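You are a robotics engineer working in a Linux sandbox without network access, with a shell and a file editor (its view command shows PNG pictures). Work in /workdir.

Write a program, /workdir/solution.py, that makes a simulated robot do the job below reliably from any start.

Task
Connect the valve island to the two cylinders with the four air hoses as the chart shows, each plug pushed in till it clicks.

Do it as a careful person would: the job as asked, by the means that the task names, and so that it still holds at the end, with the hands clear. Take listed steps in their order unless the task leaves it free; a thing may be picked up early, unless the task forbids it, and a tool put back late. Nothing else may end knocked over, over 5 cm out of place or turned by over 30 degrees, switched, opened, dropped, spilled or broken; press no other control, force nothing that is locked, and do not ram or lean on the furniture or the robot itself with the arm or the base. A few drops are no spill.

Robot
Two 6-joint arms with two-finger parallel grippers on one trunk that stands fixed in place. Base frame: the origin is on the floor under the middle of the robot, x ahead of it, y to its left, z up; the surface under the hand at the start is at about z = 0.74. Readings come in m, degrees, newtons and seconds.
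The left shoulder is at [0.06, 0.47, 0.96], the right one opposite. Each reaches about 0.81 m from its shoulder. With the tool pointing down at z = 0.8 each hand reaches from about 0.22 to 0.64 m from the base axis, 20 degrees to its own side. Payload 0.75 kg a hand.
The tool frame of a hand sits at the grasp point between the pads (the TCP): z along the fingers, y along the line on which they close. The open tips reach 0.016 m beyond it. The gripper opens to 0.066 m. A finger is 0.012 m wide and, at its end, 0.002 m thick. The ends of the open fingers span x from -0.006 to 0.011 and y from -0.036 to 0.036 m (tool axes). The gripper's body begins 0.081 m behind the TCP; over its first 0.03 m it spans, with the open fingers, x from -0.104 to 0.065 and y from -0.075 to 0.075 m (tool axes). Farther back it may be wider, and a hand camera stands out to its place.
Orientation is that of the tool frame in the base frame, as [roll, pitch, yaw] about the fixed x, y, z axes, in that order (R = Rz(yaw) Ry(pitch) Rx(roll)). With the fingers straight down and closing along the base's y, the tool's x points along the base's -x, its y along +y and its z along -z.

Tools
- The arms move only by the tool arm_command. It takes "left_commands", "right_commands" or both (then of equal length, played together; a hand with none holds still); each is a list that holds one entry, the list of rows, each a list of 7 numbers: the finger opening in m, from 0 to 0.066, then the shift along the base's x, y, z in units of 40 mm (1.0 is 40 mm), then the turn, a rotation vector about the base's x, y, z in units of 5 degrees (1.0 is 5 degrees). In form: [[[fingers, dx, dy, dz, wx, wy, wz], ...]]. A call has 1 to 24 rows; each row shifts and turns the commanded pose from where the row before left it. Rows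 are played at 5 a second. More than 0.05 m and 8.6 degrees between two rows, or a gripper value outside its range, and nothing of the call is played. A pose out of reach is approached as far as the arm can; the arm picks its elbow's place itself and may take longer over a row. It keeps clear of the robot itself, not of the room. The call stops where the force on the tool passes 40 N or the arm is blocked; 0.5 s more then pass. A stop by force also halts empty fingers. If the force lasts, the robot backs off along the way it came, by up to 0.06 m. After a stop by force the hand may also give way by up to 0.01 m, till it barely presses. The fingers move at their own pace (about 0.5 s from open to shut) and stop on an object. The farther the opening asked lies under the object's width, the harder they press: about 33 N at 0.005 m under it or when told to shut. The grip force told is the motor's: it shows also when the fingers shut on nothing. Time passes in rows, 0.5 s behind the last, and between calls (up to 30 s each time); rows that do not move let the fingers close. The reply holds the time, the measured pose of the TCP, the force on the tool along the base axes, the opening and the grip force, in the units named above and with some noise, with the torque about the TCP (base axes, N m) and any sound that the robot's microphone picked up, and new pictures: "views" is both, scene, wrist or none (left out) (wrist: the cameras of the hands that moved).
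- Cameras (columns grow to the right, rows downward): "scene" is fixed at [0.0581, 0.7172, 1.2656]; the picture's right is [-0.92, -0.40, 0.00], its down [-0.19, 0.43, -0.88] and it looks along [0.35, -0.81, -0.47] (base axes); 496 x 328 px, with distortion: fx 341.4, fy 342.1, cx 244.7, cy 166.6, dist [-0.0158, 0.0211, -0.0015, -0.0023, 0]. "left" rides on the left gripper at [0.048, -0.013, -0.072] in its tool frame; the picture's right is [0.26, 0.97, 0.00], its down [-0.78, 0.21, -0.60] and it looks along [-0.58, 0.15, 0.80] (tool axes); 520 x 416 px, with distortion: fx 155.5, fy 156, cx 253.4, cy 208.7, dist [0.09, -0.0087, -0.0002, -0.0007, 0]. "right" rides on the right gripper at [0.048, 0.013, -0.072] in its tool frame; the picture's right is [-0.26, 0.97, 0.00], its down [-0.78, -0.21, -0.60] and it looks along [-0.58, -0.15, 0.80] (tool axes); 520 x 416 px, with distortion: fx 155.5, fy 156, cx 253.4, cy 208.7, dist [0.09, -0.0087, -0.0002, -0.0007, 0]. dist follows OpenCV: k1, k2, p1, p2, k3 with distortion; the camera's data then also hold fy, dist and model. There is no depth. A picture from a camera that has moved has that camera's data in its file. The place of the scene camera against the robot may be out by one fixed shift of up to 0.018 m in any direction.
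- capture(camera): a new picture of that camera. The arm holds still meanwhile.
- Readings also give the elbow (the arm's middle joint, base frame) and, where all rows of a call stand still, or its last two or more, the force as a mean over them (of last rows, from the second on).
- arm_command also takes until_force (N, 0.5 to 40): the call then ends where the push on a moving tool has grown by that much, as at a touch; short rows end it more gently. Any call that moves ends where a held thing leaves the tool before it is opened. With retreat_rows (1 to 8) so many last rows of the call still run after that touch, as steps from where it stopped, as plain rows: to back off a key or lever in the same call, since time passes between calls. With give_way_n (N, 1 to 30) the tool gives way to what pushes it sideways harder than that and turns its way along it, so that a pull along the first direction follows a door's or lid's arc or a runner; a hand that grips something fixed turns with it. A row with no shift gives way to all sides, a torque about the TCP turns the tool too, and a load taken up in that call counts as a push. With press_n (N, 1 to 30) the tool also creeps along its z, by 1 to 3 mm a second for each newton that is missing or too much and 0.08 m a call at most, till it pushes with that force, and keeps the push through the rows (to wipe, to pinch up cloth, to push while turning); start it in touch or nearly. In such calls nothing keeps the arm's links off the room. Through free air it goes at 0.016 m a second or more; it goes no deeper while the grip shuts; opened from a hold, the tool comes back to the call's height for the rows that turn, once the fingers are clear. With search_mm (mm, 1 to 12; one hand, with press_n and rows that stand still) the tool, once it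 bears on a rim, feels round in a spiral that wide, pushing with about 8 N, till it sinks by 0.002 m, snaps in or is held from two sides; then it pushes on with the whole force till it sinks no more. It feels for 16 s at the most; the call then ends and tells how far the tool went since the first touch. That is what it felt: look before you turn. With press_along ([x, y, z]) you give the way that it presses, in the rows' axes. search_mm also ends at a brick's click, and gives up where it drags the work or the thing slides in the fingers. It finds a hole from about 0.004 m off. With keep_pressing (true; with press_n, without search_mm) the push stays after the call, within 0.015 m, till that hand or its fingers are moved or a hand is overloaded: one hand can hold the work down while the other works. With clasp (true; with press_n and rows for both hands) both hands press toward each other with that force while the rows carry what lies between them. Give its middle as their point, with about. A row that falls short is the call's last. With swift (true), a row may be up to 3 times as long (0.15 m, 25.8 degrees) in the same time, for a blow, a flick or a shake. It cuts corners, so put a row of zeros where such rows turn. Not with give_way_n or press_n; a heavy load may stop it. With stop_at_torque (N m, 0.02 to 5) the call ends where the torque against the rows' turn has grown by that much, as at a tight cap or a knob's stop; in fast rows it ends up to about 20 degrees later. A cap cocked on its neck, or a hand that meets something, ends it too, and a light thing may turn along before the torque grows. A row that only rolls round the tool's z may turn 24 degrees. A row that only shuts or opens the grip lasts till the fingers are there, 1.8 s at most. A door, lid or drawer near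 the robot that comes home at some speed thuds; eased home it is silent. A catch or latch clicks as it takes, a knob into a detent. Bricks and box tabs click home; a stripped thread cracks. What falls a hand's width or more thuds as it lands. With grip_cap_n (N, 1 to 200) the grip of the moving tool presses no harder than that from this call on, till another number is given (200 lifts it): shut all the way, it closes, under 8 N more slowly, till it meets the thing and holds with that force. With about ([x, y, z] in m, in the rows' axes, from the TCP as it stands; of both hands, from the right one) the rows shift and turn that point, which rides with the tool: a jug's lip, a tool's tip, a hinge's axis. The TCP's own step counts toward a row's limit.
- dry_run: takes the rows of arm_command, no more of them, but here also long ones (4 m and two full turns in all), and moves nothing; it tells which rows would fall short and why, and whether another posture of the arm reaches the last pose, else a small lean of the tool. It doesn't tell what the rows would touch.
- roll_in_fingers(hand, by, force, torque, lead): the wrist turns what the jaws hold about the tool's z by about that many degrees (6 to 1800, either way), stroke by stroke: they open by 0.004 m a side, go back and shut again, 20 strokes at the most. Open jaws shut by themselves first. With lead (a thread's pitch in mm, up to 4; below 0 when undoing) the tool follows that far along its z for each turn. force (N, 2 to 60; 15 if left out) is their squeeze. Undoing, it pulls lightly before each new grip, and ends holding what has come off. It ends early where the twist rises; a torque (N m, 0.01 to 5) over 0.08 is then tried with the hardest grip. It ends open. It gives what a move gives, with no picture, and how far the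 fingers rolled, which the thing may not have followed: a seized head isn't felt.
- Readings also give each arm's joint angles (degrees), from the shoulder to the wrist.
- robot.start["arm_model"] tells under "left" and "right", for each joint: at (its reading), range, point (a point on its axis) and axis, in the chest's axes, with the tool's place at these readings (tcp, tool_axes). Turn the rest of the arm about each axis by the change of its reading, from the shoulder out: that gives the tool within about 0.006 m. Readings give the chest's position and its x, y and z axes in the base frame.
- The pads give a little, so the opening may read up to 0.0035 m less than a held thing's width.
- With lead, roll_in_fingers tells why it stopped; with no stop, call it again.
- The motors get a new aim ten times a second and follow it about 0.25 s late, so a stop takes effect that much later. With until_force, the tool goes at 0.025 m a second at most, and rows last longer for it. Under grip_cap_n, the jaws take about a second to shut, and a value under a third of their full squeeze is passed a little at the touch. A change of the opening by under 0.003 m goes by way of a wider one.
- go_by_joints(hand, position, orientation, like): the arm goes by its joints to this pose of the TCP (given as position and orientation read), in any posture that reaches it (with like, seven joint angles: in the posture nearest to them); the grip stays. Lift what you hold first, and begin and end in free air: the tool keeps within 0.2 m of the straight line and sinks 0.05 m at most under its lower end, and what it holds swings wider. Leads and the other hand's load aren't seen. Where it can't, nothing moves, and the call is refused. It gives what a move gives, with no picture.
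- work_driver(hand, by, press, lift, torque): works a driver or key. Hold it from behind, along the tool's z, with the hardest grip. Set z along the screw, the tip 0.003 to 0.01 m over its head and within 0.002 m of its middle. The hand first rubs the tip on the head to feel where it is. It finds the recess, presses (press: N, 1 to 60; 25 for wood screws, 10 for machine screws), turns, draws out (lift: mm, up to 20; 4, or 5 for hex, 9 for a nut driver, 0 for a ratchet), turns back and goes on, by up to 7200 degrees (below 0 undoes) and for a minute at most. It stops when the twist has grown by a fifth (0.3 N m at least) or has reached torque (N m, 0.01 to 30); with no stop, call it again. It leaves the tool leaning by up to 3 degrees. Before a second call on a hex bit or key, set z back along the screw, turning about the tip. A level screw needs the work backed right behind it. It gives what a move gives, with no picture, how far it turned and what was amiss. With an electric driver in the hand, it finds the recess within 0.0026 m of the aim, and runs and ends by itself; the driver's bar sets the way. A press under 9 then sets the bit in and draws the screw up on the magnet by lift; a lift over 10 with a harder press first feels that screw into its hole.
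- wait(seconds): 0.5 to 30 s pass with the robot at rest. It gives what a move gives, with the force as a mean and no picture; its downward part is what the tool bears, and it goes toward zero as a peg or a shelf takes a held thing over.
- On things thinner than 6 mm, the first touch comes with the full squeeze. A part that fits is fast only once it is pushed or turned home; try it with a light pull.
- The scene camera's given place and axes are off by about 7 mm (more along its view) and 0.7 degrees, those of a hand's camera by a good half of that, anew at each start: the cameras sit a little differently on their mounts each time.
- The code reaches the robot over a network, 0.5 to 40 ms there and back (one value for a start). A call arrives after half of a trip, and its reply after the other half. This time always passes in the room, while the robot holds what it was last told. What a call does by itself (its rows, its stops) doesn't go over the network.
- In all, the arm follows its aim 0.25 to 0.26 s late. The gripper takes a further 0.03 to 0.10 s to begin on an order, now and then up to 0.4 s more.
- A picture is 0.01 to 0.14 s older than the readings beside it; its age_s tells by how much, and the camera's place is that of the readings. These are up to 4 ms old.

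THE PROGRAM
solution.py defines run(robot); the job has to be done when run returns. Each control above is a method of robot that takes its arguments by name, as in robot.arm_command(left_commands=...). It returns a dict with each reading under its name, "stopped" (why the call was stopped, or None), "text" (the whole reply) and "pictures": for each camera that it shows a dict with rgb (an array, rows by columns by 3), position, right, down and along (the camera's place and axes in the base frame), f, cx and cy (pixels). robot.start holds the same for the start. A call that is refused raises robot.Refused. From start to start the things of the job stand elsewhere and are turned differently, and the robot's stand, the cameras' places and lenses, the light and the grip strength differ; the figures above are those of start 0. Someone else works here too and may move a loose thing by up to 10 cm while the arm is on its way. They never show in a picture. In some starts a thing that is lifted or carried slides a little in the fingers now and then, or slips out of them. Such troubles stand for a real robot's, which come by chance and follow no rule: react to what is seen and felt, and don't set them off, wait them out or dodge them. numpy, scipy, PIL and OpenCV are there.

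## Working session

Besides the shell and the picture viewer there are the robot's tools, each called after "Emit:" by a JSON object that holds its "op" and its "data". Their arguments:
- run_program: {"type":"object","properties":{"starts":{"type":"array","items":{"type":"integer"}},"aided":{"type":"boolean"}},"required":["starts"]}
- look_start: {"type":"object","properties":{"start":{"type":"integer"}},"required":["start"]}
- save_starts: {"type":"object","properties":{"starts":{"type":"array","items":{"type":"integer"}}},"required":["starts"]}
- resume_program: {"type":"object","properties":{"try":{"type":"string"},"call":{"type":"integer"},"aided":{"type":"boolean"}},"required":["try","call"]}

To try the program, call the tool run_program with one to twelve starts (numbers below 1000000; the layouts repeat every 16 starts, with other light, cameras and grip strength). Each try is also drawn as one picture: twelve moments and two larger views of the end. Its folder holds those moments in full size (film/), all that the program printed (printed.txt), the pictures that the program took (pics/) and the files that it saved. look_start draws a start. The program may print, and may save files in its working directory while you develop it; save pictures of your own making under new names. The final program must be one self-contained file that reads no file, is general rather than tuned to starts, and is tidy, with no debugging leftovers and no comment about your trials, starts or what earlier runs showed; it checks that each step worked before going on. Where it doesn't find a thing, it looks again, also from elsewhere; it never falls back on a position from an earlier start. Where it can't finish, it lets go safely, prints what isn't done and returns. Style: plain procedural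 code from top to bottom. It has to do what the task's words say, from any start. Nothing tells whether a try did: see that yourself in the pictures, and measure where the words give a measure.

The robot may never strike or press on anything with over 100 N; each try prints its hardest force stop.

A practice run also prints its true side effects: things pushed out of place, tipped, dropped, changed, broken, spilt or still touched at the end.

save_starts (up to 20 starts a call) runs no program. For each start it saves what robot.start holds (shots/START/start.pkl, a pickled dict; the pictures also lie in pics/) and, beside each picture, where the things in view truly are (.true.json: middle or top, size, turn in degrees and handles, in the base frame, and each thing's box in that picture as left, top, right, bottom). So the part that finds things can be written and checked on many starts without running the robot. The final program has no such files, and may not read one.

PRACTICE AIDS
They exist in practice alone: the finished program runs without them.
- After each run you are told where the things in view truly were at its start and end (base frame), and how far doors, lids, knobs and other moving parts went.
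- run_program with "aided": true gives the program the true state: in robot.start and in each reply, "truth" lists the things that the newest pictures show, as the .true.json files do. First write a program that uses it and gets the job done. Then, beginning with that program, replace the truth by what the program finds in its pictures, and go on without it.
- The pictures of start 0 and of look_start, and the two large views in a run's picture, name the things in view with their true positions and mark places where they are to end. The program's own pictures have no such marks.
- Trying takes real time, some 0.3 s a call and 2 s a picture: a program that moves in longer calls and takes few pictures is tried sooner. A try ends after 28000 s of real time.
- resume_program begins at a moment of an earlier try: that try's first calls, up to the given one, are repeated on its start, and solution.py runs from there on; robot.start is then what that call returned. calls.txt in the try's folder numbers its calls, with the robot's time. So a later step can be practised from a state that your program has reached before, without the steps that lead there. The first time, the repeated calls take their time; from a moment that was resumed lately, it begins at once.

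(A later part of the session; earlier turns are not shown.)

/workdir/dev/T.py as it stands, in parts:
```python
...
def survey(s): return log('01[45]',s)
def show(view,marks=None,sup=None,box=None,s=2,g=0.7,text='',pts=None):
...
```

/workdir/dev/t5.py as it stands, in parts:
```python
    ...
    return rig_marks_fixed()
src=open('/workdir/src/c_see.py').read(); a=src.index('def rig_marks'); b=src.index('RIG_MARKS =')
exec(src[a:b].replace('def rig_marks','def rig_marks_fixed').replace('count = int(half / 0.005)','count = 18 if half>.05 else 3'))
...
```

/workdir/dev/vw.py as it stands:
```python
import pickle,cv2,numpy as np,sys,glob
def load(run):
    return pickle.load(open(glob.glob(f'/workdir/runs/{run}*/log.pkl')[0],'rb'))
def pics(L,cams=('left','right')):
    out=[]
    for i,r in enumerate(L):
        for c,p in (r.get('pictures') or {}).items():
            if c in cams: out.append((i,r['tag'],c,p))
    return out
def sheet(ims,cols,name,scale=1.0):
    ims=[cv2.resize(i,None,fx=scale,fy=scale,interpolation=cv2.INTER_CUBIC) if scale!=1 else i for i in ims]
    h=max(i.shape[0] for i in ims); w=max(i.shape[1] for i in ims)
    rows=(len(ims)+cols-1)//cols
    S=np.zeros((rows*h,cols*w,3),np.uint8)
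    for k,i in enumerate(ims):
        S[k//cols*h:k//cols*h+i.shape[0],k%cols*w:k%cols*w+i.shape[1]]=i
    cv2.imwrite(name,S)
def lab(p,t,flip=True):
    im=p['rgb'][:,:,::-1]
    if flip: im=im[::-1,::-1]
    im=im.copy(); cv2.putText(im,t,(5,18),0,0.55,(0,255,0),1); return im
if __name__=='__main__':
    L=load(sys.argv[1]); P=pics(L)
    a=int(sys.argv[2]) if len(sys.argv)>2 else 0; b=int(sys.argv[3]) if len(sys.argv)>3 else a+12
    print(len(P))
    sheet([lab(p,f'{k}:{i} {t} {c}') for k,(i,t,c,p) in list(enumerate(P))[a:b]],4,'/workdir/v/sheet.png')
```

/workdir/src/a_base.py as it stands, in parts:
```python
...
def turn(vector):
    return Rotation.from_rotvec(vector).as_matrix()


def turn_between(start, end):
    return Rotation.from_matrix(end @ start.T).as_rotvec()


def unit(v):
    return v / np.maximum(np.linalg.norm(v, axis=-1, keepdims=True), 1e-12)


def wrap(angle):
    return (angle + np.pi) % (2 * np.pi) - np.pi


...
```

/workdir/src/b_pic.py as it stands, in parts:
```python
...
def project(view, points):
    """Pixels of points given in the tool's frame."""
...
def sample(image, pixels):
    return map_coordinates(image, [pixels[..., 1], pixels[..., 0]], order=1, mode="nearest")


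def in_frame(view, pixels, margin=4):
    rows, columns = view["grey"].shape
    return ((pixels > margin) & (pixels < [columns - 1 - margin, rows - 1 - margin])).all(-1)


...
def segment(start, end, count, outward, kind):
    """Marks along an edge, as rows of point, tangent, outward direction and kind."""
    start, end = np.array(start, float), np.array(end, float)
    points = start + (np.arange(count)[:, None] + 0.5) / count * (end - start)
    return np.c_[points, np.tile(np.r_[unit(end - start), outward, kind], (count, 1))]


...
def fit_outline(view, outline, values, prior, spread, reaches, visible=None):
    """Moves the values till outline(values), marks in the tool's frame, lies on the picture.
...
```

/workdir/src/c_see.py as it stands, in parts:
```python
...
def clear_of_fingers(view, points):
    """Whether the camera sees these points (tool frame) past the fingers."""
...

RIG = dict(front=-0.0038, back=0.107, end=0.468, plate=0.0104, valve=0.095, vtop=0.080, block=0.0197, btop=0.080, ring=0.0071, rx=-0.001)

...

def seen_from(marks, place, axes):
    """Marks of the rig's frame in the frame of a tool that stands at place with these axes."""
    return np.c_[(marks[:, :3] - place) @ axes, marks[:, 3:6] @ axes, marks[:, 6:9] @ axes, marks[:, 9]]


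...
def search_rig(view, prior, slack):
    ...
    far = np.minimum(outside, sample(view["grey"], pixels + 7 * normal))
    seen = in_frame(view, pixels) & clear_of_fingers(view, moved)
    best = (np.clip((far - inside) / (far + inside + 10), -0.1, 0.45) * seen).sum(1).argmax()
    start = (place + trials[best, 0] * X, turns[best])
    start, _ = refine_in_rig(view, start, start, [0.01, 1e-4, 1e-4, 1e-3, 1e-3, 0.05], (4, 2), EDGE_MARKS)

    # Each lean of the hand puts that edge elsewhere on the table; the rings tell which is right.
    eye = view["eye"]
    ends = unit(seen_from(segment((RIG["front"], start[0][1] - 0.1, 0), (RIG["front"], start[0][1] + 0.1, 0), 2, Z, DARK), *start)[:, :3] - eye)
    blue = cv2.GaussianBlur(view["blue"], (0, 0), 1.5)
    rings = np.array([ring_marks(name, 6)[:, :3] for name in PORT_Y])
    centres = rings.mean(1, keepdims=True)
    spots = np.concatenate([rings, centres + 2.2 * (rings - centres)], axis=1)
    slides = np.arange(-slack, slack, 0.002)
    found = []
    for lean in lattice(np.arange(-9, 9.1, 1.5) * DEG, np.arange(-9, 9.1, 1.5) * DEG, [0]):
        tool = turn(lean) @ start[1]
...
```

```bash
cd /workdir; python3 - <<'E'
s=open('src/c_see.py').read()
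a=s.index("RIG = dict("); b=s.index("def seen_from")
s=s[:a]+'''PLATE_FRONT, PLATE_BACK, PLATE_END, PLATE_TOP = -0.004, 0.108, 0.469, 0.010
BLOCK_TOP = 0.080
RING_X, RING_RADIUS = -0.0015, 0.00725


def port_centre(name):
    return np.array([RING_X, PORT_Y[name], PORT_Z])


def ring_marks(name, count):
    angle = np.arange(count) * 2 * np.pi / count
    outward = np.c_[np.zeros(count), np.cos(angle), np.sin(angle)]
    return np.c_[port_centre(name) + RING_RADIUS * outward, np.cross(X, outward), outward,
                 np.full(count, RING)]


def block_marks():
    marks = []
    blocks = [(0.0, 0.095)] + [(y, 0.0198) for y in PORT_Y.values() if abs(y) > 0.1]
    for y, half in blocks:
        count = int(half / 0.005)
        marks += [segment((0, y - half, PLATE_TOP), (0, y + half, PLATE_TOP), count, Z, DARK),
                  segment((0, y - half, BLOCK_TOP), (0, y + half, BLOCK_TOP), count, Z, STEP)]
        marks += [segment((0, y + k * half, PLATE_TOP), (0, y + k * half, BLOCK_TOP), 6, k * Y, STEP)
                  for k in (1, -1)]
    for k in (1, -1):
        corner = (PLATE_BACK, k * PLATE_END, PLATE_TOP)
        marks += [segment((PLATE_FRONT, k * PLATE_END, PLATE_TOP), corner, 8, k * Y, DARK),
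                  segment((PLATE_BACK, k * 0.41, PLATE_TOP), corner, 4, X + Z, DARK)]
    return np.vstack(marks)


EDGE_MARKS = segment((PLATE_FRONT, -PLATE_END, 0), (PLATE_FRONT, PLATE_END, 0), 120, -X - Z, DARK)
RIG_MARKS = np.vstack([EDGE_MARKS] + [ring_marks(name, 16) for name in PORT_Y] + [block_marks()])


'''+s[b:]
s=s.replace('RIG["front"]','PLATE_FRONT')
open('src/c_see.py','w').write(s)
E
cat > src/d_plug.py <<'E'

# ---------------------------------------------------------------- plugs
# A plug's own frame: the origin in the middle of its hexagon, x toward the nipple.

PG = dict(tip=0.024, hexf=0.012, hexr=-0.012, corner=0.00924, nip=0.003, boot=0.0075, bend=-0.018, end=-0.024, endr=0.0045)
COLOUR_KIND = {"blue": BLUE, "yellow": YELLOW}


def turned_outline(profile, eye, kind):
    """Silhouette marks of a convex turned shape; the profile lists (x, radius) back to front."""
    profile = np.array(profile)
    runs = np.diff(profile, axis=0)
    slopes = np.arctan2(-runs[:, 1], runs[:, 0])
    spots = []
    for i, run in enumerate(runs):
        spots += [(*(profile[i] + t * run), slopes[i]) for t in (0.2, 0.4, 0.6, 0.8)]
    across = np.hypot(eye[1], eye[2])
    up = np.array([0, eye[1], eye[2]]) / across
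    sideways = np.cross(X, up)
    marks = []
    for x, radius, slope in spots:
        height = (radius - np.tan(slope) * (eye[0] - x)) / across
        if abs(height) < 1 and abs(slope) < 1.5:
            marks += [(x, radius, slope, k * np.arccos(height)) for k in (1, -1)]
    for (x, radius), low, high in zip(profile[1:-1], slopes[:-1], slopes[1:]):
        for angle in (np.arange(24) + 0.5) * np.pi / 12:
            slope = np.arctan((radius - across * np.cos(angle)) / (eye[0] - x))
            if low <= slope <= high:
                marks.append((x, radius, slope, angle))
    x, radius, slope, angle = np.array(marks).T[:, :, None]
    radial = np.cos(angle) * up + np.sin(angle) * sideways
    points, outward = x * X + radius * radial, np.sin(slope) * X + np.cos(slope) * radial
    return np.c_[points, unit(np.cross(outward, eye - points)), outward, np.full(len(points), kind)]


def plug_marks(colour, eye):
    """The edges of a plug that show from the eye, both in the plug's frame."""
    g = PG
    boot = turned_outline([(g["end"], 0), (g["end"], g["endr"]), (g["bend"], g["boot"]), (g["hexr"], g["boot"]), (g["hexr"], 0)],
                          eye, COLOUR_KIND[colour])
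    beside_hose = np.abs(boot[:, :3] @ unit(np.cross(X, eye))) > 0.004
    marks = [boot[beside_hose | (boot[:, 0] > g["bend"])]]
    nipple = turned_outline([(g["hexf"], 0), (g["hexf"], g["nip"]), (g["tip"], g["nip"]), (g["tip"], 0)], eye, STEP)
    lines = eye - nipple[:, :3]
    crossing = nipple[:, :3] + lines * np.clip((g["hexf"] - nipple[:, :1]) / lines[:, :1], 0, 1)
    marks.append(nipple[np.hypot(crossing[:, 1], crossing[:, 2]) > 0.009])
    angles = np.arange(7) * np.pi / 3
    corners = g["corner"] * np.c_[np.zeros(7), np.cos(angles), np.sin(angles)]
    normals = unit(corners[:-1] + corners[1:])
    facing = normals @ eye > 0.02
    for i in range(6):
        if facing[i] or facing[i - 1]:
            marks.append(segment(corners[i] + g["hexr"] * X, corners[i] + g["hexf"] * X, 8, unit(corners[i]), STEP)[1:])
        if facing[i]:
            marks.append(segment(corners[i] + g["hexf"] * X, corners[i + 1] + g["hexf"] * X, 5, X + normals[i], STEP))
    return np.vstack(marks)


def placed(marks, place, axes):
    return np.c_[marks[:, :3] @ axes.T + place, marks[:, 3:6] @ axes.T, marks[:, 6:9] @ axes.T, marks[:, 9]]


def fit_plug(view, colour, start, prior, spread, reaches):
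    """A plug's place and axes in the tool's frame; spread is along and about the prior's axes."""
    def pose(v):
        return prior[0] + prior[1] @ v[:3], prior[1] @ turn(v[3:])

    values = np.r_[(start[0] - prior[0]) @ prior[1], turn_between(np.eye(3), prior[1].T @ start[1])]
    for part in (reaches[:-2], reaches[-2:]):
        place, axes = pose(values)
        marks = plug_marks(colour, (view["eye"] - place) @ axes)
        values, support = fit_outline(view, lambda v: placed(marks, *pose(v)), values, np.zeros(6),
                                      np.array(spread), part)
    return pose(values), marks, support


def find_ends(view, place, axes, colours):
    """Loose plugs in a picture taken with the tool at this place and these axes over the table (z = 0)."""
    cell = 1.5 * MM
    xs, ys = np.arange(-0.30, 0.30, cell), np.arange(-0.33, 0.33, cell)
    ground = np.stack([*np.meshgrid(place[0] + xs, place[1] + ys, indexing="ij"), np.full((len(xs), len(ys)), 0.008)], -1)
    local = (ground - place) @ axes
    pixels = project(view, local)
    coarse = local[::2, ::2]
    seen = in_frame(view, pixels[::2, ::2]) & clear_of_fingers(view, coarse)
    seen &= unit(coarse - view["eye"]) @ axes[2] < -0.45
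    seen = np.repeat(np.repeat(seen, 2, 0), 2, 1)[:len(xs), :len(ys)]
    along, across = np.array([(-13.5, 0), (-14.5, 5), (-14.5, -5), (-17.5, 5), (-17.5, -5), (-20, 0), (-28, 0), (-34, 0),
                              (-8, 0), (-4, 0), (0, 0), (6, 0), (-8, 5), (-8, -5), (-16, 12), (-16, -12), (-30, 8), (-30, -8)]).T * MM
    ends = []
    for colour in colours:
        paint = np.clip((sample(view[colour], pixels) - 0.05) / 0.17, 0, 1) * seen
        spots = np.argwhere(cv2.blur(paint, (5, 5)) > 0.55)
        if not len(spots):
            continue
        yaws = np.arange(36) * 10 * DEG
        c, s = np.cos(yaws)[:, None], np.sin(yaws)[:, None]
        offsets = np.stack([c * (along + 0.016) - s * across, s * (along + 0.016) + c * across], -1) / cell
        where = (spots[:, None, None] + offsets)[..., ::-1]
        tint, known = sample(paint, where), sample(seen.astype(np.float32), where)
        score = (0.5 * tint[..., :6].mean(-1) + 0.5 * tint[..., :6].min(-1) + 0.3 * tint[..., 6:8].mean(-1)
                 - tint[..., 8:14].mean(-1) - 0.5 * tint[..., 14:].mean(-1) - (1 - known.mean(-1)) * 3)
        while score.max() > 0.6:
            i, k = np.unravel_index(score.argmax(), score.shape)
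            rough = score[i, k]
            score[np.linalg.norm(spots - spots[i], axis=1) * cell < 0.012] = 0
            lying = turn(yaws[k] * Z)
            guess = ((ground[tuple(spots[i])] + 0.016 * lying[:, 0] - place) @ axes, axes.T @ lying)
            (at, frame), marks, support = fit_plug(view, colour, guess, guess, [0.005, 0.005, 0.001, 0.02, 0.02, 0.2], (3, 2, 2, 1.5))
            heading = axes @ frame[:, 0]
            ends.append({"colour": colour, "at": place + axes @ at, "yaw": np.arctan2(heading[1], heading[0]), "rough": rough,
                         "boot": np.nanmean(support[marks[:, 9] != STEP]), "metal": np.nanmean(support[marks[:, 9] == STEP]),
                         "marks": placed(marks, at, frame), "support": support, "range": np.linalg.norm(at - view["eye"])})
    return ends

E
cat > dev/t6.py <<'E'
exec(open('/workdir/dev/T.py').read())
import time
S=pickle.load(open('/tmp/S.pkl','rb')); ims=[]; good=[];bad=[]; seen={}
def truth(L):
    T=L[0]['truth']; o=[]; col=None
    for t in T:
        if t['name'].endswith('hose'): col=t['name'].split()[0]
        if t['name']=='hose plug': o.append((col,np.array(t['centre']),np.radians(t['yaw']+90)))
    return o
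TR={s:truth(survey(s)) for s in range(16)}
for x in S:
    if x['i'] not in (3,4): continue
    v=x['v']; place=np.r_[v['tcp'][:2],x['p'][2]]; t=time.time()
    E=find_ends(v,place,x['R'],('blue','yellow')); org=v['tcp']-x['p']
    for e in E:
        if e['at'][0]>org[0]: continue
        d=[np.linalg.norm(e['at'][:2]-p[:2])+(c!=e['colour']) for c,p,y in TR[x['s']]]; k=np.argmin(d); dy=wrap(e['yaw']-TR[x['s']][k][2])/DEG
        row=[x['s'],x['i'],d[k]*1000,dy,e['rough'],e['boot'],e['metal'],e['range']]
        if d[k]<.025 and abs(dy)<40: good.append(row); seen[x['s'],k]=1
        else: bad.append(row+list(e['at'][:2]))
    if (x['s'],x['h'],x['i']) in ((7,'left',3),(12,'right',3)):
        ims.append(show(v,np.vstack([e['marks'] for e in E]),np.concatenate([e['support'] for e in E]),box=(170,240,400,410),s=4))
print(time.time()-t,len(good),len(bad),'missed',[(s,k,TR[s][k][1][:2]) for s in range(16) for k in range(8) if (s,k) not in seen])
good=np.array(good); print(np.percentile(np.abs(good[:,2:]),[0,2,10,50,90,100],axis=0)); print(np.array(bad))
sheet(ims,2,'/workdir/v/a.png')
E
python3 dev/t6.py
```

```text
0.1564645767211914 188 79 missed [(0, 3, array([ 0.22, -0.19])), (4, 3, array([ 0.24, -0.19])), (6, 7, array([ 0.24, -0.19])), (14, 6, array([0.26, 0.17]))]
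[[ 0.25  0.04  0.67  0.14  0.18  0.27]
 [ 0.52  0.12  0.83  0.23  0.23  0.27]
 [ 1.18  0.42  1.1   0.3   0.38  0.28]
 [ 3.6   1.97  1.2   0.58  0.7   0.3 ]
 [ 6.67  4.83  1.26  0.83  0.84  0.33]
 [11.77 14.98  1.3   0.92  0.94  0.38]]
[[   0.      3.     75.9  -123.17    0.87    0.25    0.04    0.28    0.38    0.2 ]
 [   0.      4.     73.77 -124.61    1.02    0.34    0.02    0.29    0.38    0.2 ]
 [   0.      4.     84.81   41.52    0.94    0.44    0.24    0.29    0.36    0.19]
 [   0.      4.    268.75  103.6     0.63    0.12    0.04    0.4     0.4     0.  ]
 [   0.      4.     95.98  -48.67    0.63    0.17    0.01    0.3     0.38    0.18]
 [   0.      4.    247.11  118.8     0.61    0.22    0.17    0.38    0.37    0.03]
 [   0.      4.    128.68  100.87    0.61    0.17    0.01    0.3     0.34    0.15]
 [   0.      4.     78.46  -60.49    0.6     0.3     0.      0.3     0.38    0.2 ]
 [   2.      3.     30.84  110.55    0.63    0.23    0.05    0.33    0.46    0.45]
 [   2.      4.     54.11  -80.05    0.64    0.34    0.05    0.32    0.45    0.33]
 [   3.      3.     34.59 -111.6     0.6     0.19    0.02    0.29    0.42    0.41]
 [   3.      4.     34.92 -125.57    0.86    0.68    0.08    0.32    0.42   -0.22]
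 [   3.      4.    110.16  125.55    0.62    0.12    0.34    0.35    0.45   -0.15]
 [   3.      4.    125.19  123.29    0.6     0.18    0.09    0.36    0.44   -0.13]
 [   5.      4.     33.4   129.85    0.92    0.52    0.23    0.31    0.43    0.23]
 [   5.      4.    237.63  -50.35    0.65    0.15    0.07    0.39    0.42   -0.02]
 [   7.      4.     40.46  128.04    0.66    0.18    0.02    0.31    0.4     0.36]
 [   7.      4.     47.95  101.47    0.66    0.27    0.03    0.3     0.4     0.34]
 [   8.      4.    213.22  -76.76    0.64    0.12    0.34    0.39    0.36    0.01]
 [   8.      4.    238.68  108.79    0.61    0.16    0.17    0.39    0.4     0.03]
 [   9.      3.     27.89  115.06    0.6     0.24    0.01    0.31    0.46    0.42]
 [   9.      4.     38.05  130.57    0.63    0.31    0.13    0.34    0.49    0.23]
 [   9.      4.     44.24  100.23    0.61    0.25    0.08    0.34    0.49    0.23]
 [   9.      4.    228.74  -92.96    0.68    0.2     0.1     0.34    0.39    0.1 ]
 [   9.      3.    126.43  -47.74    0.93    0.26    0.01    0.32    0.42   -0.12]
 [   9.      3.    118.18 -141.68    0.83    0.27    0.04    0.32    0.42   -0.12]
 [   9.      3.    120.17  105.43    0.67    0.22    0.      0.32    0.45   -0.12]
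 [   9.      4.    119.43  142.47    0.94    0.42    0.08    0.36    0.44   -0.12]
 [   9.      4.    134.81  -35.4     0.92    0.46    0.32    0.36    0.42   -0.11]
 [   9.      4.    128.34 -115.58    0.7     0.31    0.07    0.35    0.42   -0.11]
 [   9.      4.    131.05  -70.57    0.66    0.24    0.04    0.35    0.42   -0.11]
 [   9.      4.    185.45 -109.87    0.64    0.17    0.08    0.38    0.41   -0.06]
 [  11.      3.     33.95 -110.57    0.97    0.38    0.      0.34    0.46    0.09]
 [  11.      3.     76.74  -61.64    0.62    0.14    0.03    0.37    0.46    0.05]
 [  11.      4.     27.55   70.07    0.78    0.23    0.      0.35    0.42    0.11]
 [  11.      4.     74.21 -121.64    0.72    0.09    0.      0.4     0.46    0.05]
 [  11.      4.     85.25 -122.26    0.69    0.1     0.      0.4     0.46    0.04]
 [  11.      4.     79.65  -57.93    0.68    0.23    0.04    0.4     0.46    0.04]
 [  11.      4.     30.39  -57.02    0.68    0.14    0.21    0.37    0.46    0.09]
 [  11.      4.     54.13 -117.53    0.66    0.22    0.      0.38    0.46    0.07]
 [  11.      4.     89.67   57.46    0.62    0.15    0.01    0.39    0.42    0.04]
 [  11.      4.     42.62  116.68    0.6     0.15    0.18    0.36    0.42    0.09]
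 [  11.      4.     77.74   62.76    0.6     0.22    0.      0.38    0.42    0.05]
 [  11.      4.     68.31  114.94    0.6     0.15    0.21    0.38    0.42    0.06]
 [  11.      3.     34.85  104.98    0.69    0.4     0.11    0.32    0.49   -0.43]
 [  11.      4.     93.1    63.71    0.61    0.17    0.29    0.43    0.42    0.03]
 [  11.      4.     28.37 -129.36    0.61    0.76    0.3     0.36    0.46   -0.43]
 [  12.      3.     76.54   92.1     0.63    0.48    0.      0.27    0.4    -0.29]
 [  12.      4.     50.97   72.06    0.62    0.24    0.26    0.31    0.44   -0.24]
 [  12.      4.     66.95  106.47    0.64    0.23    0.14    0.29    0.4    -0.3 ]
 [  13.      4.     24.46  -90.15    0.72    0.69    0.29    0.31    0.42   -0.23]
 [  14.      4.     55.93  103.58    0.65    0.16    0.05    0.36    0.41    0.08]
 [  14.      3.    203.87 -119.94    0.9     0.11    0.      0.27    0.38   -0.24]
 [  14.      3.    166.84    6.95    0.9     0.17    0.37    0.27    0.39   -0.27]
 [  14.      3.    262.58   96.03    0.85    0.28    0.      0.29    0.41   -0.18]
 [  14.      3.    216.74  105.04    0.83    0.19    0.      0.27    0.41   -0.23]
 [  14.      3.    240.03  -78.14    0.75    0.35    0.      0.28    0.38   -0.2 ]
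 [  14.      3.     32.81 -111.1     0.7     0.28    0.      0.3     0.36   -0.41]
 [  14.      3.    166.47 -118.36    0.68    0.06    0.      0.27    0.37   -0.27]
 [  14.      3.    173.12  119.73    0.67    0.1     0.      0.27    0.41   -0.27]
 [  14.      3.     36.    109.3     0.64    0.3     0.      0.31    0.43   -0.42]
 [  14.      3.    276.55   12.65    0.63    0.48    0.32    0.3     0.39   -0.15]
 [  14.      4.    247.21   43.13    0.88    0.43    0.35    0.3     0.4    -0.19]
 [  14.      4.    178.2  -137.26    0.84    0.31    0.14    0.28    0.37   -0.26]
 [  14.      4.    195.2  -110.44    0.78    0.26    0.03    0.28    0.37   -0.24]
 [  14.      4.    239.93  -69.99    0.77    0.35    0.      0.29    0.37   -0.2 ]
 [  14.      4.    207.81  115.32    0.72    0.12    0.19    0.29    0.4    -0.23]
 [  14.      4.    157.42 -103.4     0.67    0.26    0.      0.28    0.37   -0.28]
 [  14.      4.     33.91 -109.72    0.66    0.23    0.03    0.31    0.36   -0.41]
 [  14.      4.    218.65   60.4     0.64    0.24    0.14    0.29    0.4    -0.22]
 [  14.      4.    249.37  -71.56    0.63    0.07    0.15    0.33    0.41   -0.12]
 [  14.      4.    249.06   81.91    0.62    0.18    0.34    0.31    0.36   -0.13]
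 [  14.      4.    272.67   69.14    0.62    0.17    0.2     0.31    0.41   -0.17]
 [  14.      4.    271.53  -62.88    0.61    0.26    0.      0.3     0.37   -0.17]
 [  14.      4.    159.68  116.73    0.6     0.24    0.      0.29    0.4    -0.28]
 [  14.      4.     33.9  -113.52    0.6     0.3     0.      0.29    0.26   -0.38]
 [  15.      4.    130.99 -169.67    0.94    0.32    0.1     0.36    0.33   -0.04]
 [  15.      4.    127.01  -84.4     0.68    0.23    0.06    0.36    0.33   -0.05]
 [  15.      4.     98.72   61.44    0.62    0.09    0.18    0.36    0.37   -0.05]]
```

View /workdir/v/a.png

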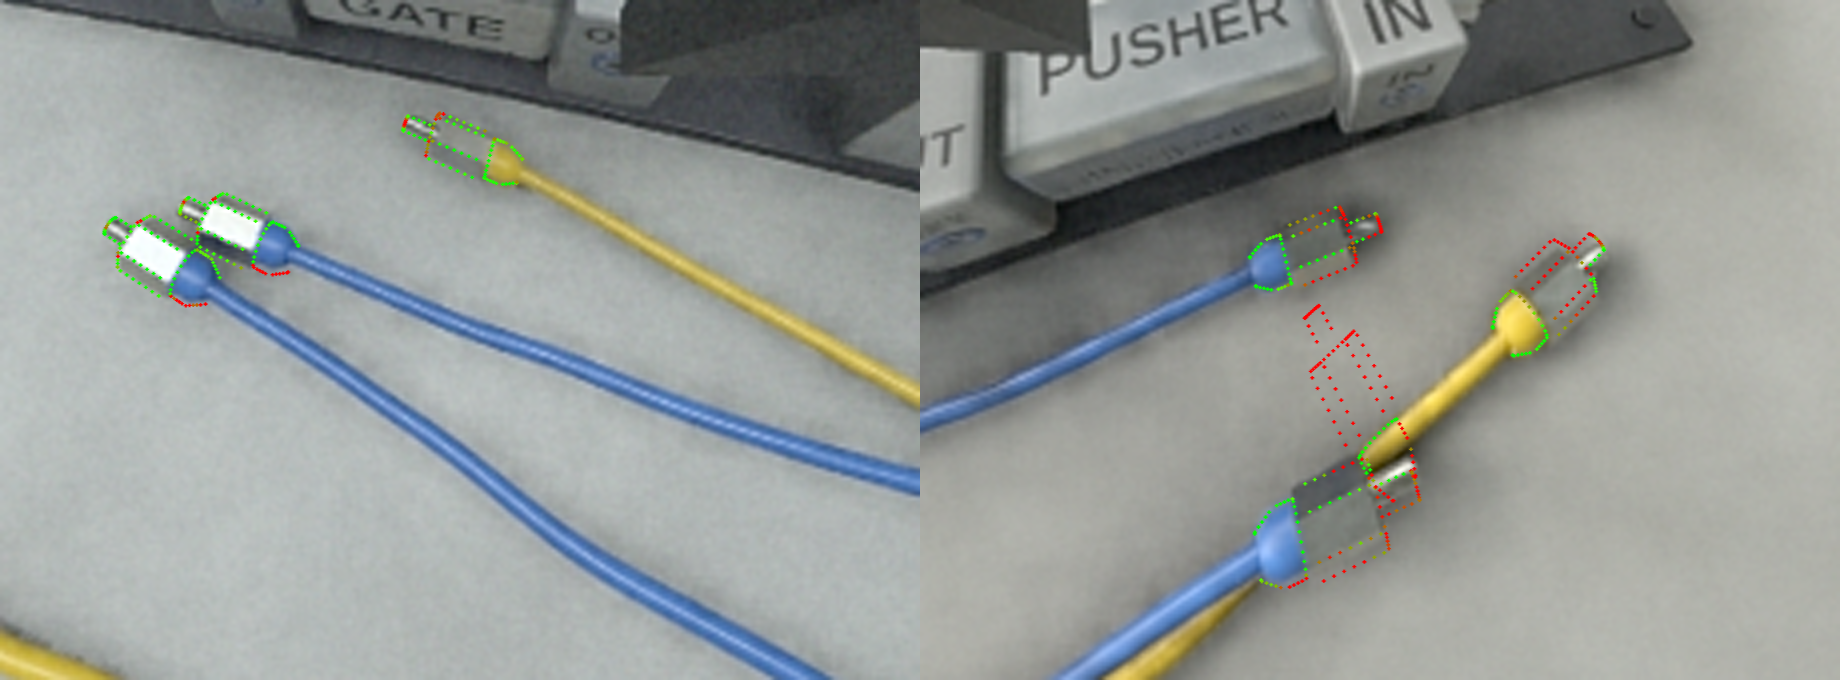

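```bash
cd /workdir; ls; ls src dev runs | head -100; cat src/a_base.py src/b_pic.py
```

```text
dev
pics
runs
shots
solution.py
src
start0
v
dev:
T.py
ba0.pkl
ba0.py
ba1.py
e1.py
e2.py
e3.py
e4.py
e5.py
e6.py
e7.py
e8.py
e9.py
fine.py
fing.py
geo.py
grid.py
hyst.py
hyst2.py
hyst3.py
kin.py
lib0.py
model0.py
stiff.py
stiff2.py
stiff3.py
t1.py
t2.py
t3.py
t4.py
t5.py
t6.py
vw.py

runs:
002_start9
003_start0
004_start0
005_start0
006_start0
007_start0
007_start5
008_start0
009_start0
010_start0
011_start0
012_start0
013_start0
014_start0
014_start1
014_start2
014_start3
014_start4
014_start5
014_start6
014_start7
015_start10
015_start11
015_start12
015_start13
015_start14
015_start15
015_start8
015_start9

src:
a_base.py
b_pic.py
c_see.py
d_plug.py
"""Connects a valve island to two cylinders with four push-in air hoses.

Each hand works from its own camera: it finds the rig and the plugs, picks a plug off
the table, measures how the plug sits in the fingers, lines it up with its port and
pushes it in till it snaps.  Lengths are in metres, angles in radians unless named.
"""
import cv2
import numpy as np
from scipy.ndimage import map_coordinates
from scipy.spatial.transform import Rotation

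MM = 0.001
DEG = np.pi / 180
X, Y, Z = np.eye(3)
HANDS = ("left", "right")
SIDE = {"left": 1, "right": -1}
TABLE = 0.74

# The rig's own frame: x into the port faces, y to the left, z up from the table.
PORT_Y = {"GATE IN": 0.330, "GATE OUT": 0.180, "1A": 0.066, "1B": 0.026,
          "2A": -0.026, "2B": -0.066, "PUSHER OUT": -0.180, "PUSHER IN": -0.330}
PORT_Z = 0.048


# ---------------------------------------------------------------- geometry

def turn(vector):
    return Rotation.from_rotvec(vector).as_matrix()


def turn_between(start, end):
    return Rotation.from_matrix(end @ start.T).as_rotvec()


def unit(v):
    return v / np.maximum(np.linalg.norm(v, axis=-1, keepdims=True), 1e-12)


def wrap(angle):
    return (angle + np.pi) % (2 * np.pi) - np.pi


def attitude(yaw=0.0, tilt=0.0, roll=0.0):
    """Tool axes: fingers down, tipped forward by tilt, rolled about the forward line."""
    return turn(yaw * Z) @ turn(roll * X) @ turn(-tilt * Y) @ np.diag([-1.0, 1.0, -1.0])


def read_pose(reply, hand):
    axes = Rotation.from_euler("xyz", reply[hand + "_orientation"], degrees=True)
    return np.array(reply[hand + "_position"], float), axes.as_matrix()


# ---------------------------------------------------------------- pictures

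def make_view(reply, hand):
    """A hand's picture with its grey and colour maps and the poses that belong to it."""
    picture = reply["pictures"][hand]
    tcp, tool = read_pose(reply, hand)
    u, _, vt = np.linalg.svd(np.array([picture[k] for k in ("right", "down", "along")]).T)
    rgb = np.asarray(picture["rgb"], np.float32)
    mat = rgb[:150].reshape(-1, 3)
    mat = mat[(mat.min(1) > 0.7 * mat.max(1)) & (mat.min(1) > 40) & (mat.max(1) < 250)]
    if len(mat) > 500:
        cast = np.median(mat / mat.mean(1, keepdims=True), axis=0)
        rgb = rgb / cast.astype(np.float32)
    red, green, blue = cv2.split(rgb)
    total = cv2.GaussianBlur(red + green + blue, (0, 0), 1.0) + 30
    return {"hand": hand, "lens": picture, "tcp": tcp, "tool": tool,
            "opening": reply[hand + "_grip_width"],
            "eye": tool.T @ (np.array(picture["position"]) - tcp), "axes": tool.T @ u @ vt,
            "grey": (red + green + blue) / 3,
            "blue": (blue - red) / total, "yellow": (0.5 * (red + green) - blue) / total}


def project(view, points):
    """Pixels of points given in the tool's frame."""
    lens = view["lens"]
    local = (points - view["eye"]) @ view["axes"]
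    depth = np.maximum(local[..., 2], 1e-3)
    x, y = np.clip(local[..., 0] / depth, -2, 2), np.clip(local[..., 1] / depth, -2, 2)
    k1, k2, p1, p2, k3 = lens["dist"]
    r2 = x * x + y * y
    gain = 1 + r2 * (k1 + r2 * (k2 + r2 * k3))
    u = x * gain + 2 * p1 * x * y + p2 * (r2 + 2 * x * x)
    v = y * gain + p1 * (r2 + 2 * y * y) + 2 * p2 * x * y
    return np.stack([lens["f"] * u + lens["cx"], lens["fy"] * v + lens["cy"]], -1)


def sight_lines(view, pixels):
    """Directions of pixels in the tool's frame."""
    lens = view["lens"]
    matrix = np.array([[lens["f"], 0, lens["cx"]], [0, lens["fy"], lens["cy"]], [0, 0, 1.0]])
    flat = cv2.undistortPointsIter(np.asarray(pixels, float).reshape(-1, 1, 2), matrix,
                                   np.array(lens["dist"], float), None, None, (3, 40, 1e-8))
    flat = flat.reshape(-1, 2)
    return unit(np.c_[flat, np.ones(len(flat))]) @ view["axes"].T


def sample(image, pixels):
    return map_coordinates(image, [pixels[..., 1], pixels[..., 0]], order=1, mode="nearest")


def in_frame(view, pixels, margin=4):
    rows, columns = view["grey"].shape
    return ((pixels > margin) & (pixels < [columns - 1 - margin, rows - 1 - margin])).all(-1)


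# ---------------------------------------------------------------- fitting outlines

def segment(start, end, count, outward, kind):
    """Marks along an edge, as rows of point, tangent, outward direction and kind."""
    start, end = np.array(start, float), np.array(end, float)
    points = start + (np.arange(count)[:, None] + 0.5) / count * (end - start)
    return np.c_[points, np.tile(np.r_[unit(end - start), outward, kind], (count, 1))]


# Kinds of mark: darker inside, any step in grey, the end of a colour, a blue line.
DARK, STEP, BLUE, YELLOW, RING = range(5)


def responses(view, marks, reach):
    """How well the picture shows each mark at half-pixel offsets along its normal."""
    points, kinds = marks[:, :3], marks[:, 9]
    pixels = project(view, points)
    tangent = unit(project(view, points + 1e-4 * marks[:, 3:6]) - pixels)
    normal = tangent[:, ::-1] * [1, -1]
    outward = project(view, points + 1e-4 * marks[:, 6:9]) - pixels
    normal *= np.where((normal * outward).sum(1) < 0, -1, 1)[:, None]
    offsets = np.arange(-reach - 2, reach + 2.01, 0.5)
    grid = (pixels[:, None, None] + offsets[:, None, None] * normal[:, None, None]
            + np.array([-1.0, 0, 1])[:, None] * tangent[:, None, None])
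    score = np.zeros((len(marks), len(offsets) - 8))
    for kind in np.unique(kinds):
        mine = kinds == kind
        name = "grey" if kind in (DARK, STEP) else "yellow" if kind == YELLOW else "blue"
        line = sample(view[name], grid[mine]).mean(2)
        before, middle, after = line[:, 2:-6], line[:, 4:-4], line[:, 6:-2]
        if kind == RING:
            score[mine] = (middle - 0.5 * (line[:, :-8] + line[:, 8:])) / 0.04
        elif kind in (BLUE, YELLOW):
            score[mine] = (before - after) / 0.10
        else:
            step = (after - before) / (0.15 * line.mean(1, keepdims=True) + 6)
            score[mine] = step if kind == DARK else np.abs(step)
    return pixels, normal, offsets[4:-4], score


def match(view, marks, reach):
    """The nearest clear edge of each mark: its pixel, its normal and how far to trust it."""
    pixels, normal, offsets, score = responses(view, marks, reach)
    inner = score[:, 1:-1]
    peaks = np.where((inner >= score[:, :-2]) & (inner >= score[:, 2:]), inner, 0)
    best = np.argmax(np.sqrt(np.maximum(peaks, 0)) / (1 + (offsets[1:-1] / reach) ** 2), axis=1)
    rows = np.arange(len(marks))
    low, top, high = (score[rows, best + k] for k in range(3))
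    shift = offsets[best + 1] + 0.25 * np.clip((high - low) / np.maximum(2 * top - low - high, 1e-6), -1, 1)
    trust = np.clip((peaks[rows, best] - 0.25) / 0.75, 0, 1) * in_frame(view, pixels)
    return pixels + shift[:, None] * normal, normal, trust


def fit_outline(view, outline, values, prior, spread, reaches, visible=None):
    """Moves the values till outline(values), marks in the tool's frame, lies on the picture.

    Returns the values and, for each mark, how well the picture bears it out (0 to 1,
    or nan where it cannot be seen).
    """
    values = np.array(values, float)
    for reach in reaches:
        marks = outline(values)
        found, normal, trust = match(view, marks, reach)
        seen = in_frame(view, project(view, marks[:, :3]))
        if visible:
            seen &= visible(marks)
        trust *= seen

        def misses(trial):
            return ((project(view, outline(trial)[:, :3]) - found) * normal).sum(1)

        miss = misses(values)
        slopes = np.array([(misses(values + 1e-3 * d) - miss) / 1e-3 for d in np.diag(spread)]).T
        step = np.zeros(len(values))
        for scale in (0.5 * reach, 0.3 * reach, 0.2 * reach + 0.2, 0.2 * reach + 0.2):
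            weight = trust / (1 + ((miss + slopes @ step) / scale) ** 2) ** 2 / (2 * scale ** 2)
            step = -np.linalg.solve(slopes.T @ (weight[:, None] * slopes) + np.eye(len(values)),
                                    slopes.T @ (weight * miss) + (values - prior) / spread)
        values += step * spread
    support = trust * np.exp(-0.5 * (misses(values) / 0.8) ** 2)
    return values, np.where(seen, support, np.nan)


def contrast(view, marks, moved, gap):
    """Mean contrast across the marks for each set of their moved points."""
    _, normal, _, _ = responses(view, marks, 1)
    pixels = project(view, moved)
    inside = sample(view["grey"], pixels - gap * normal)
    outside = sample(view["grey"], pixels + gap * normal)
    return (np.clip((outside - inside) / (outside + inside + 10), -0.3, 0.3)
            * in_frame(view, pixels)).mean(-1)


def lattice(*axes):
    return np.stack(np.meshgrid(*axes, indexing="ij"), -1).reshape(-1, len(axes))
```

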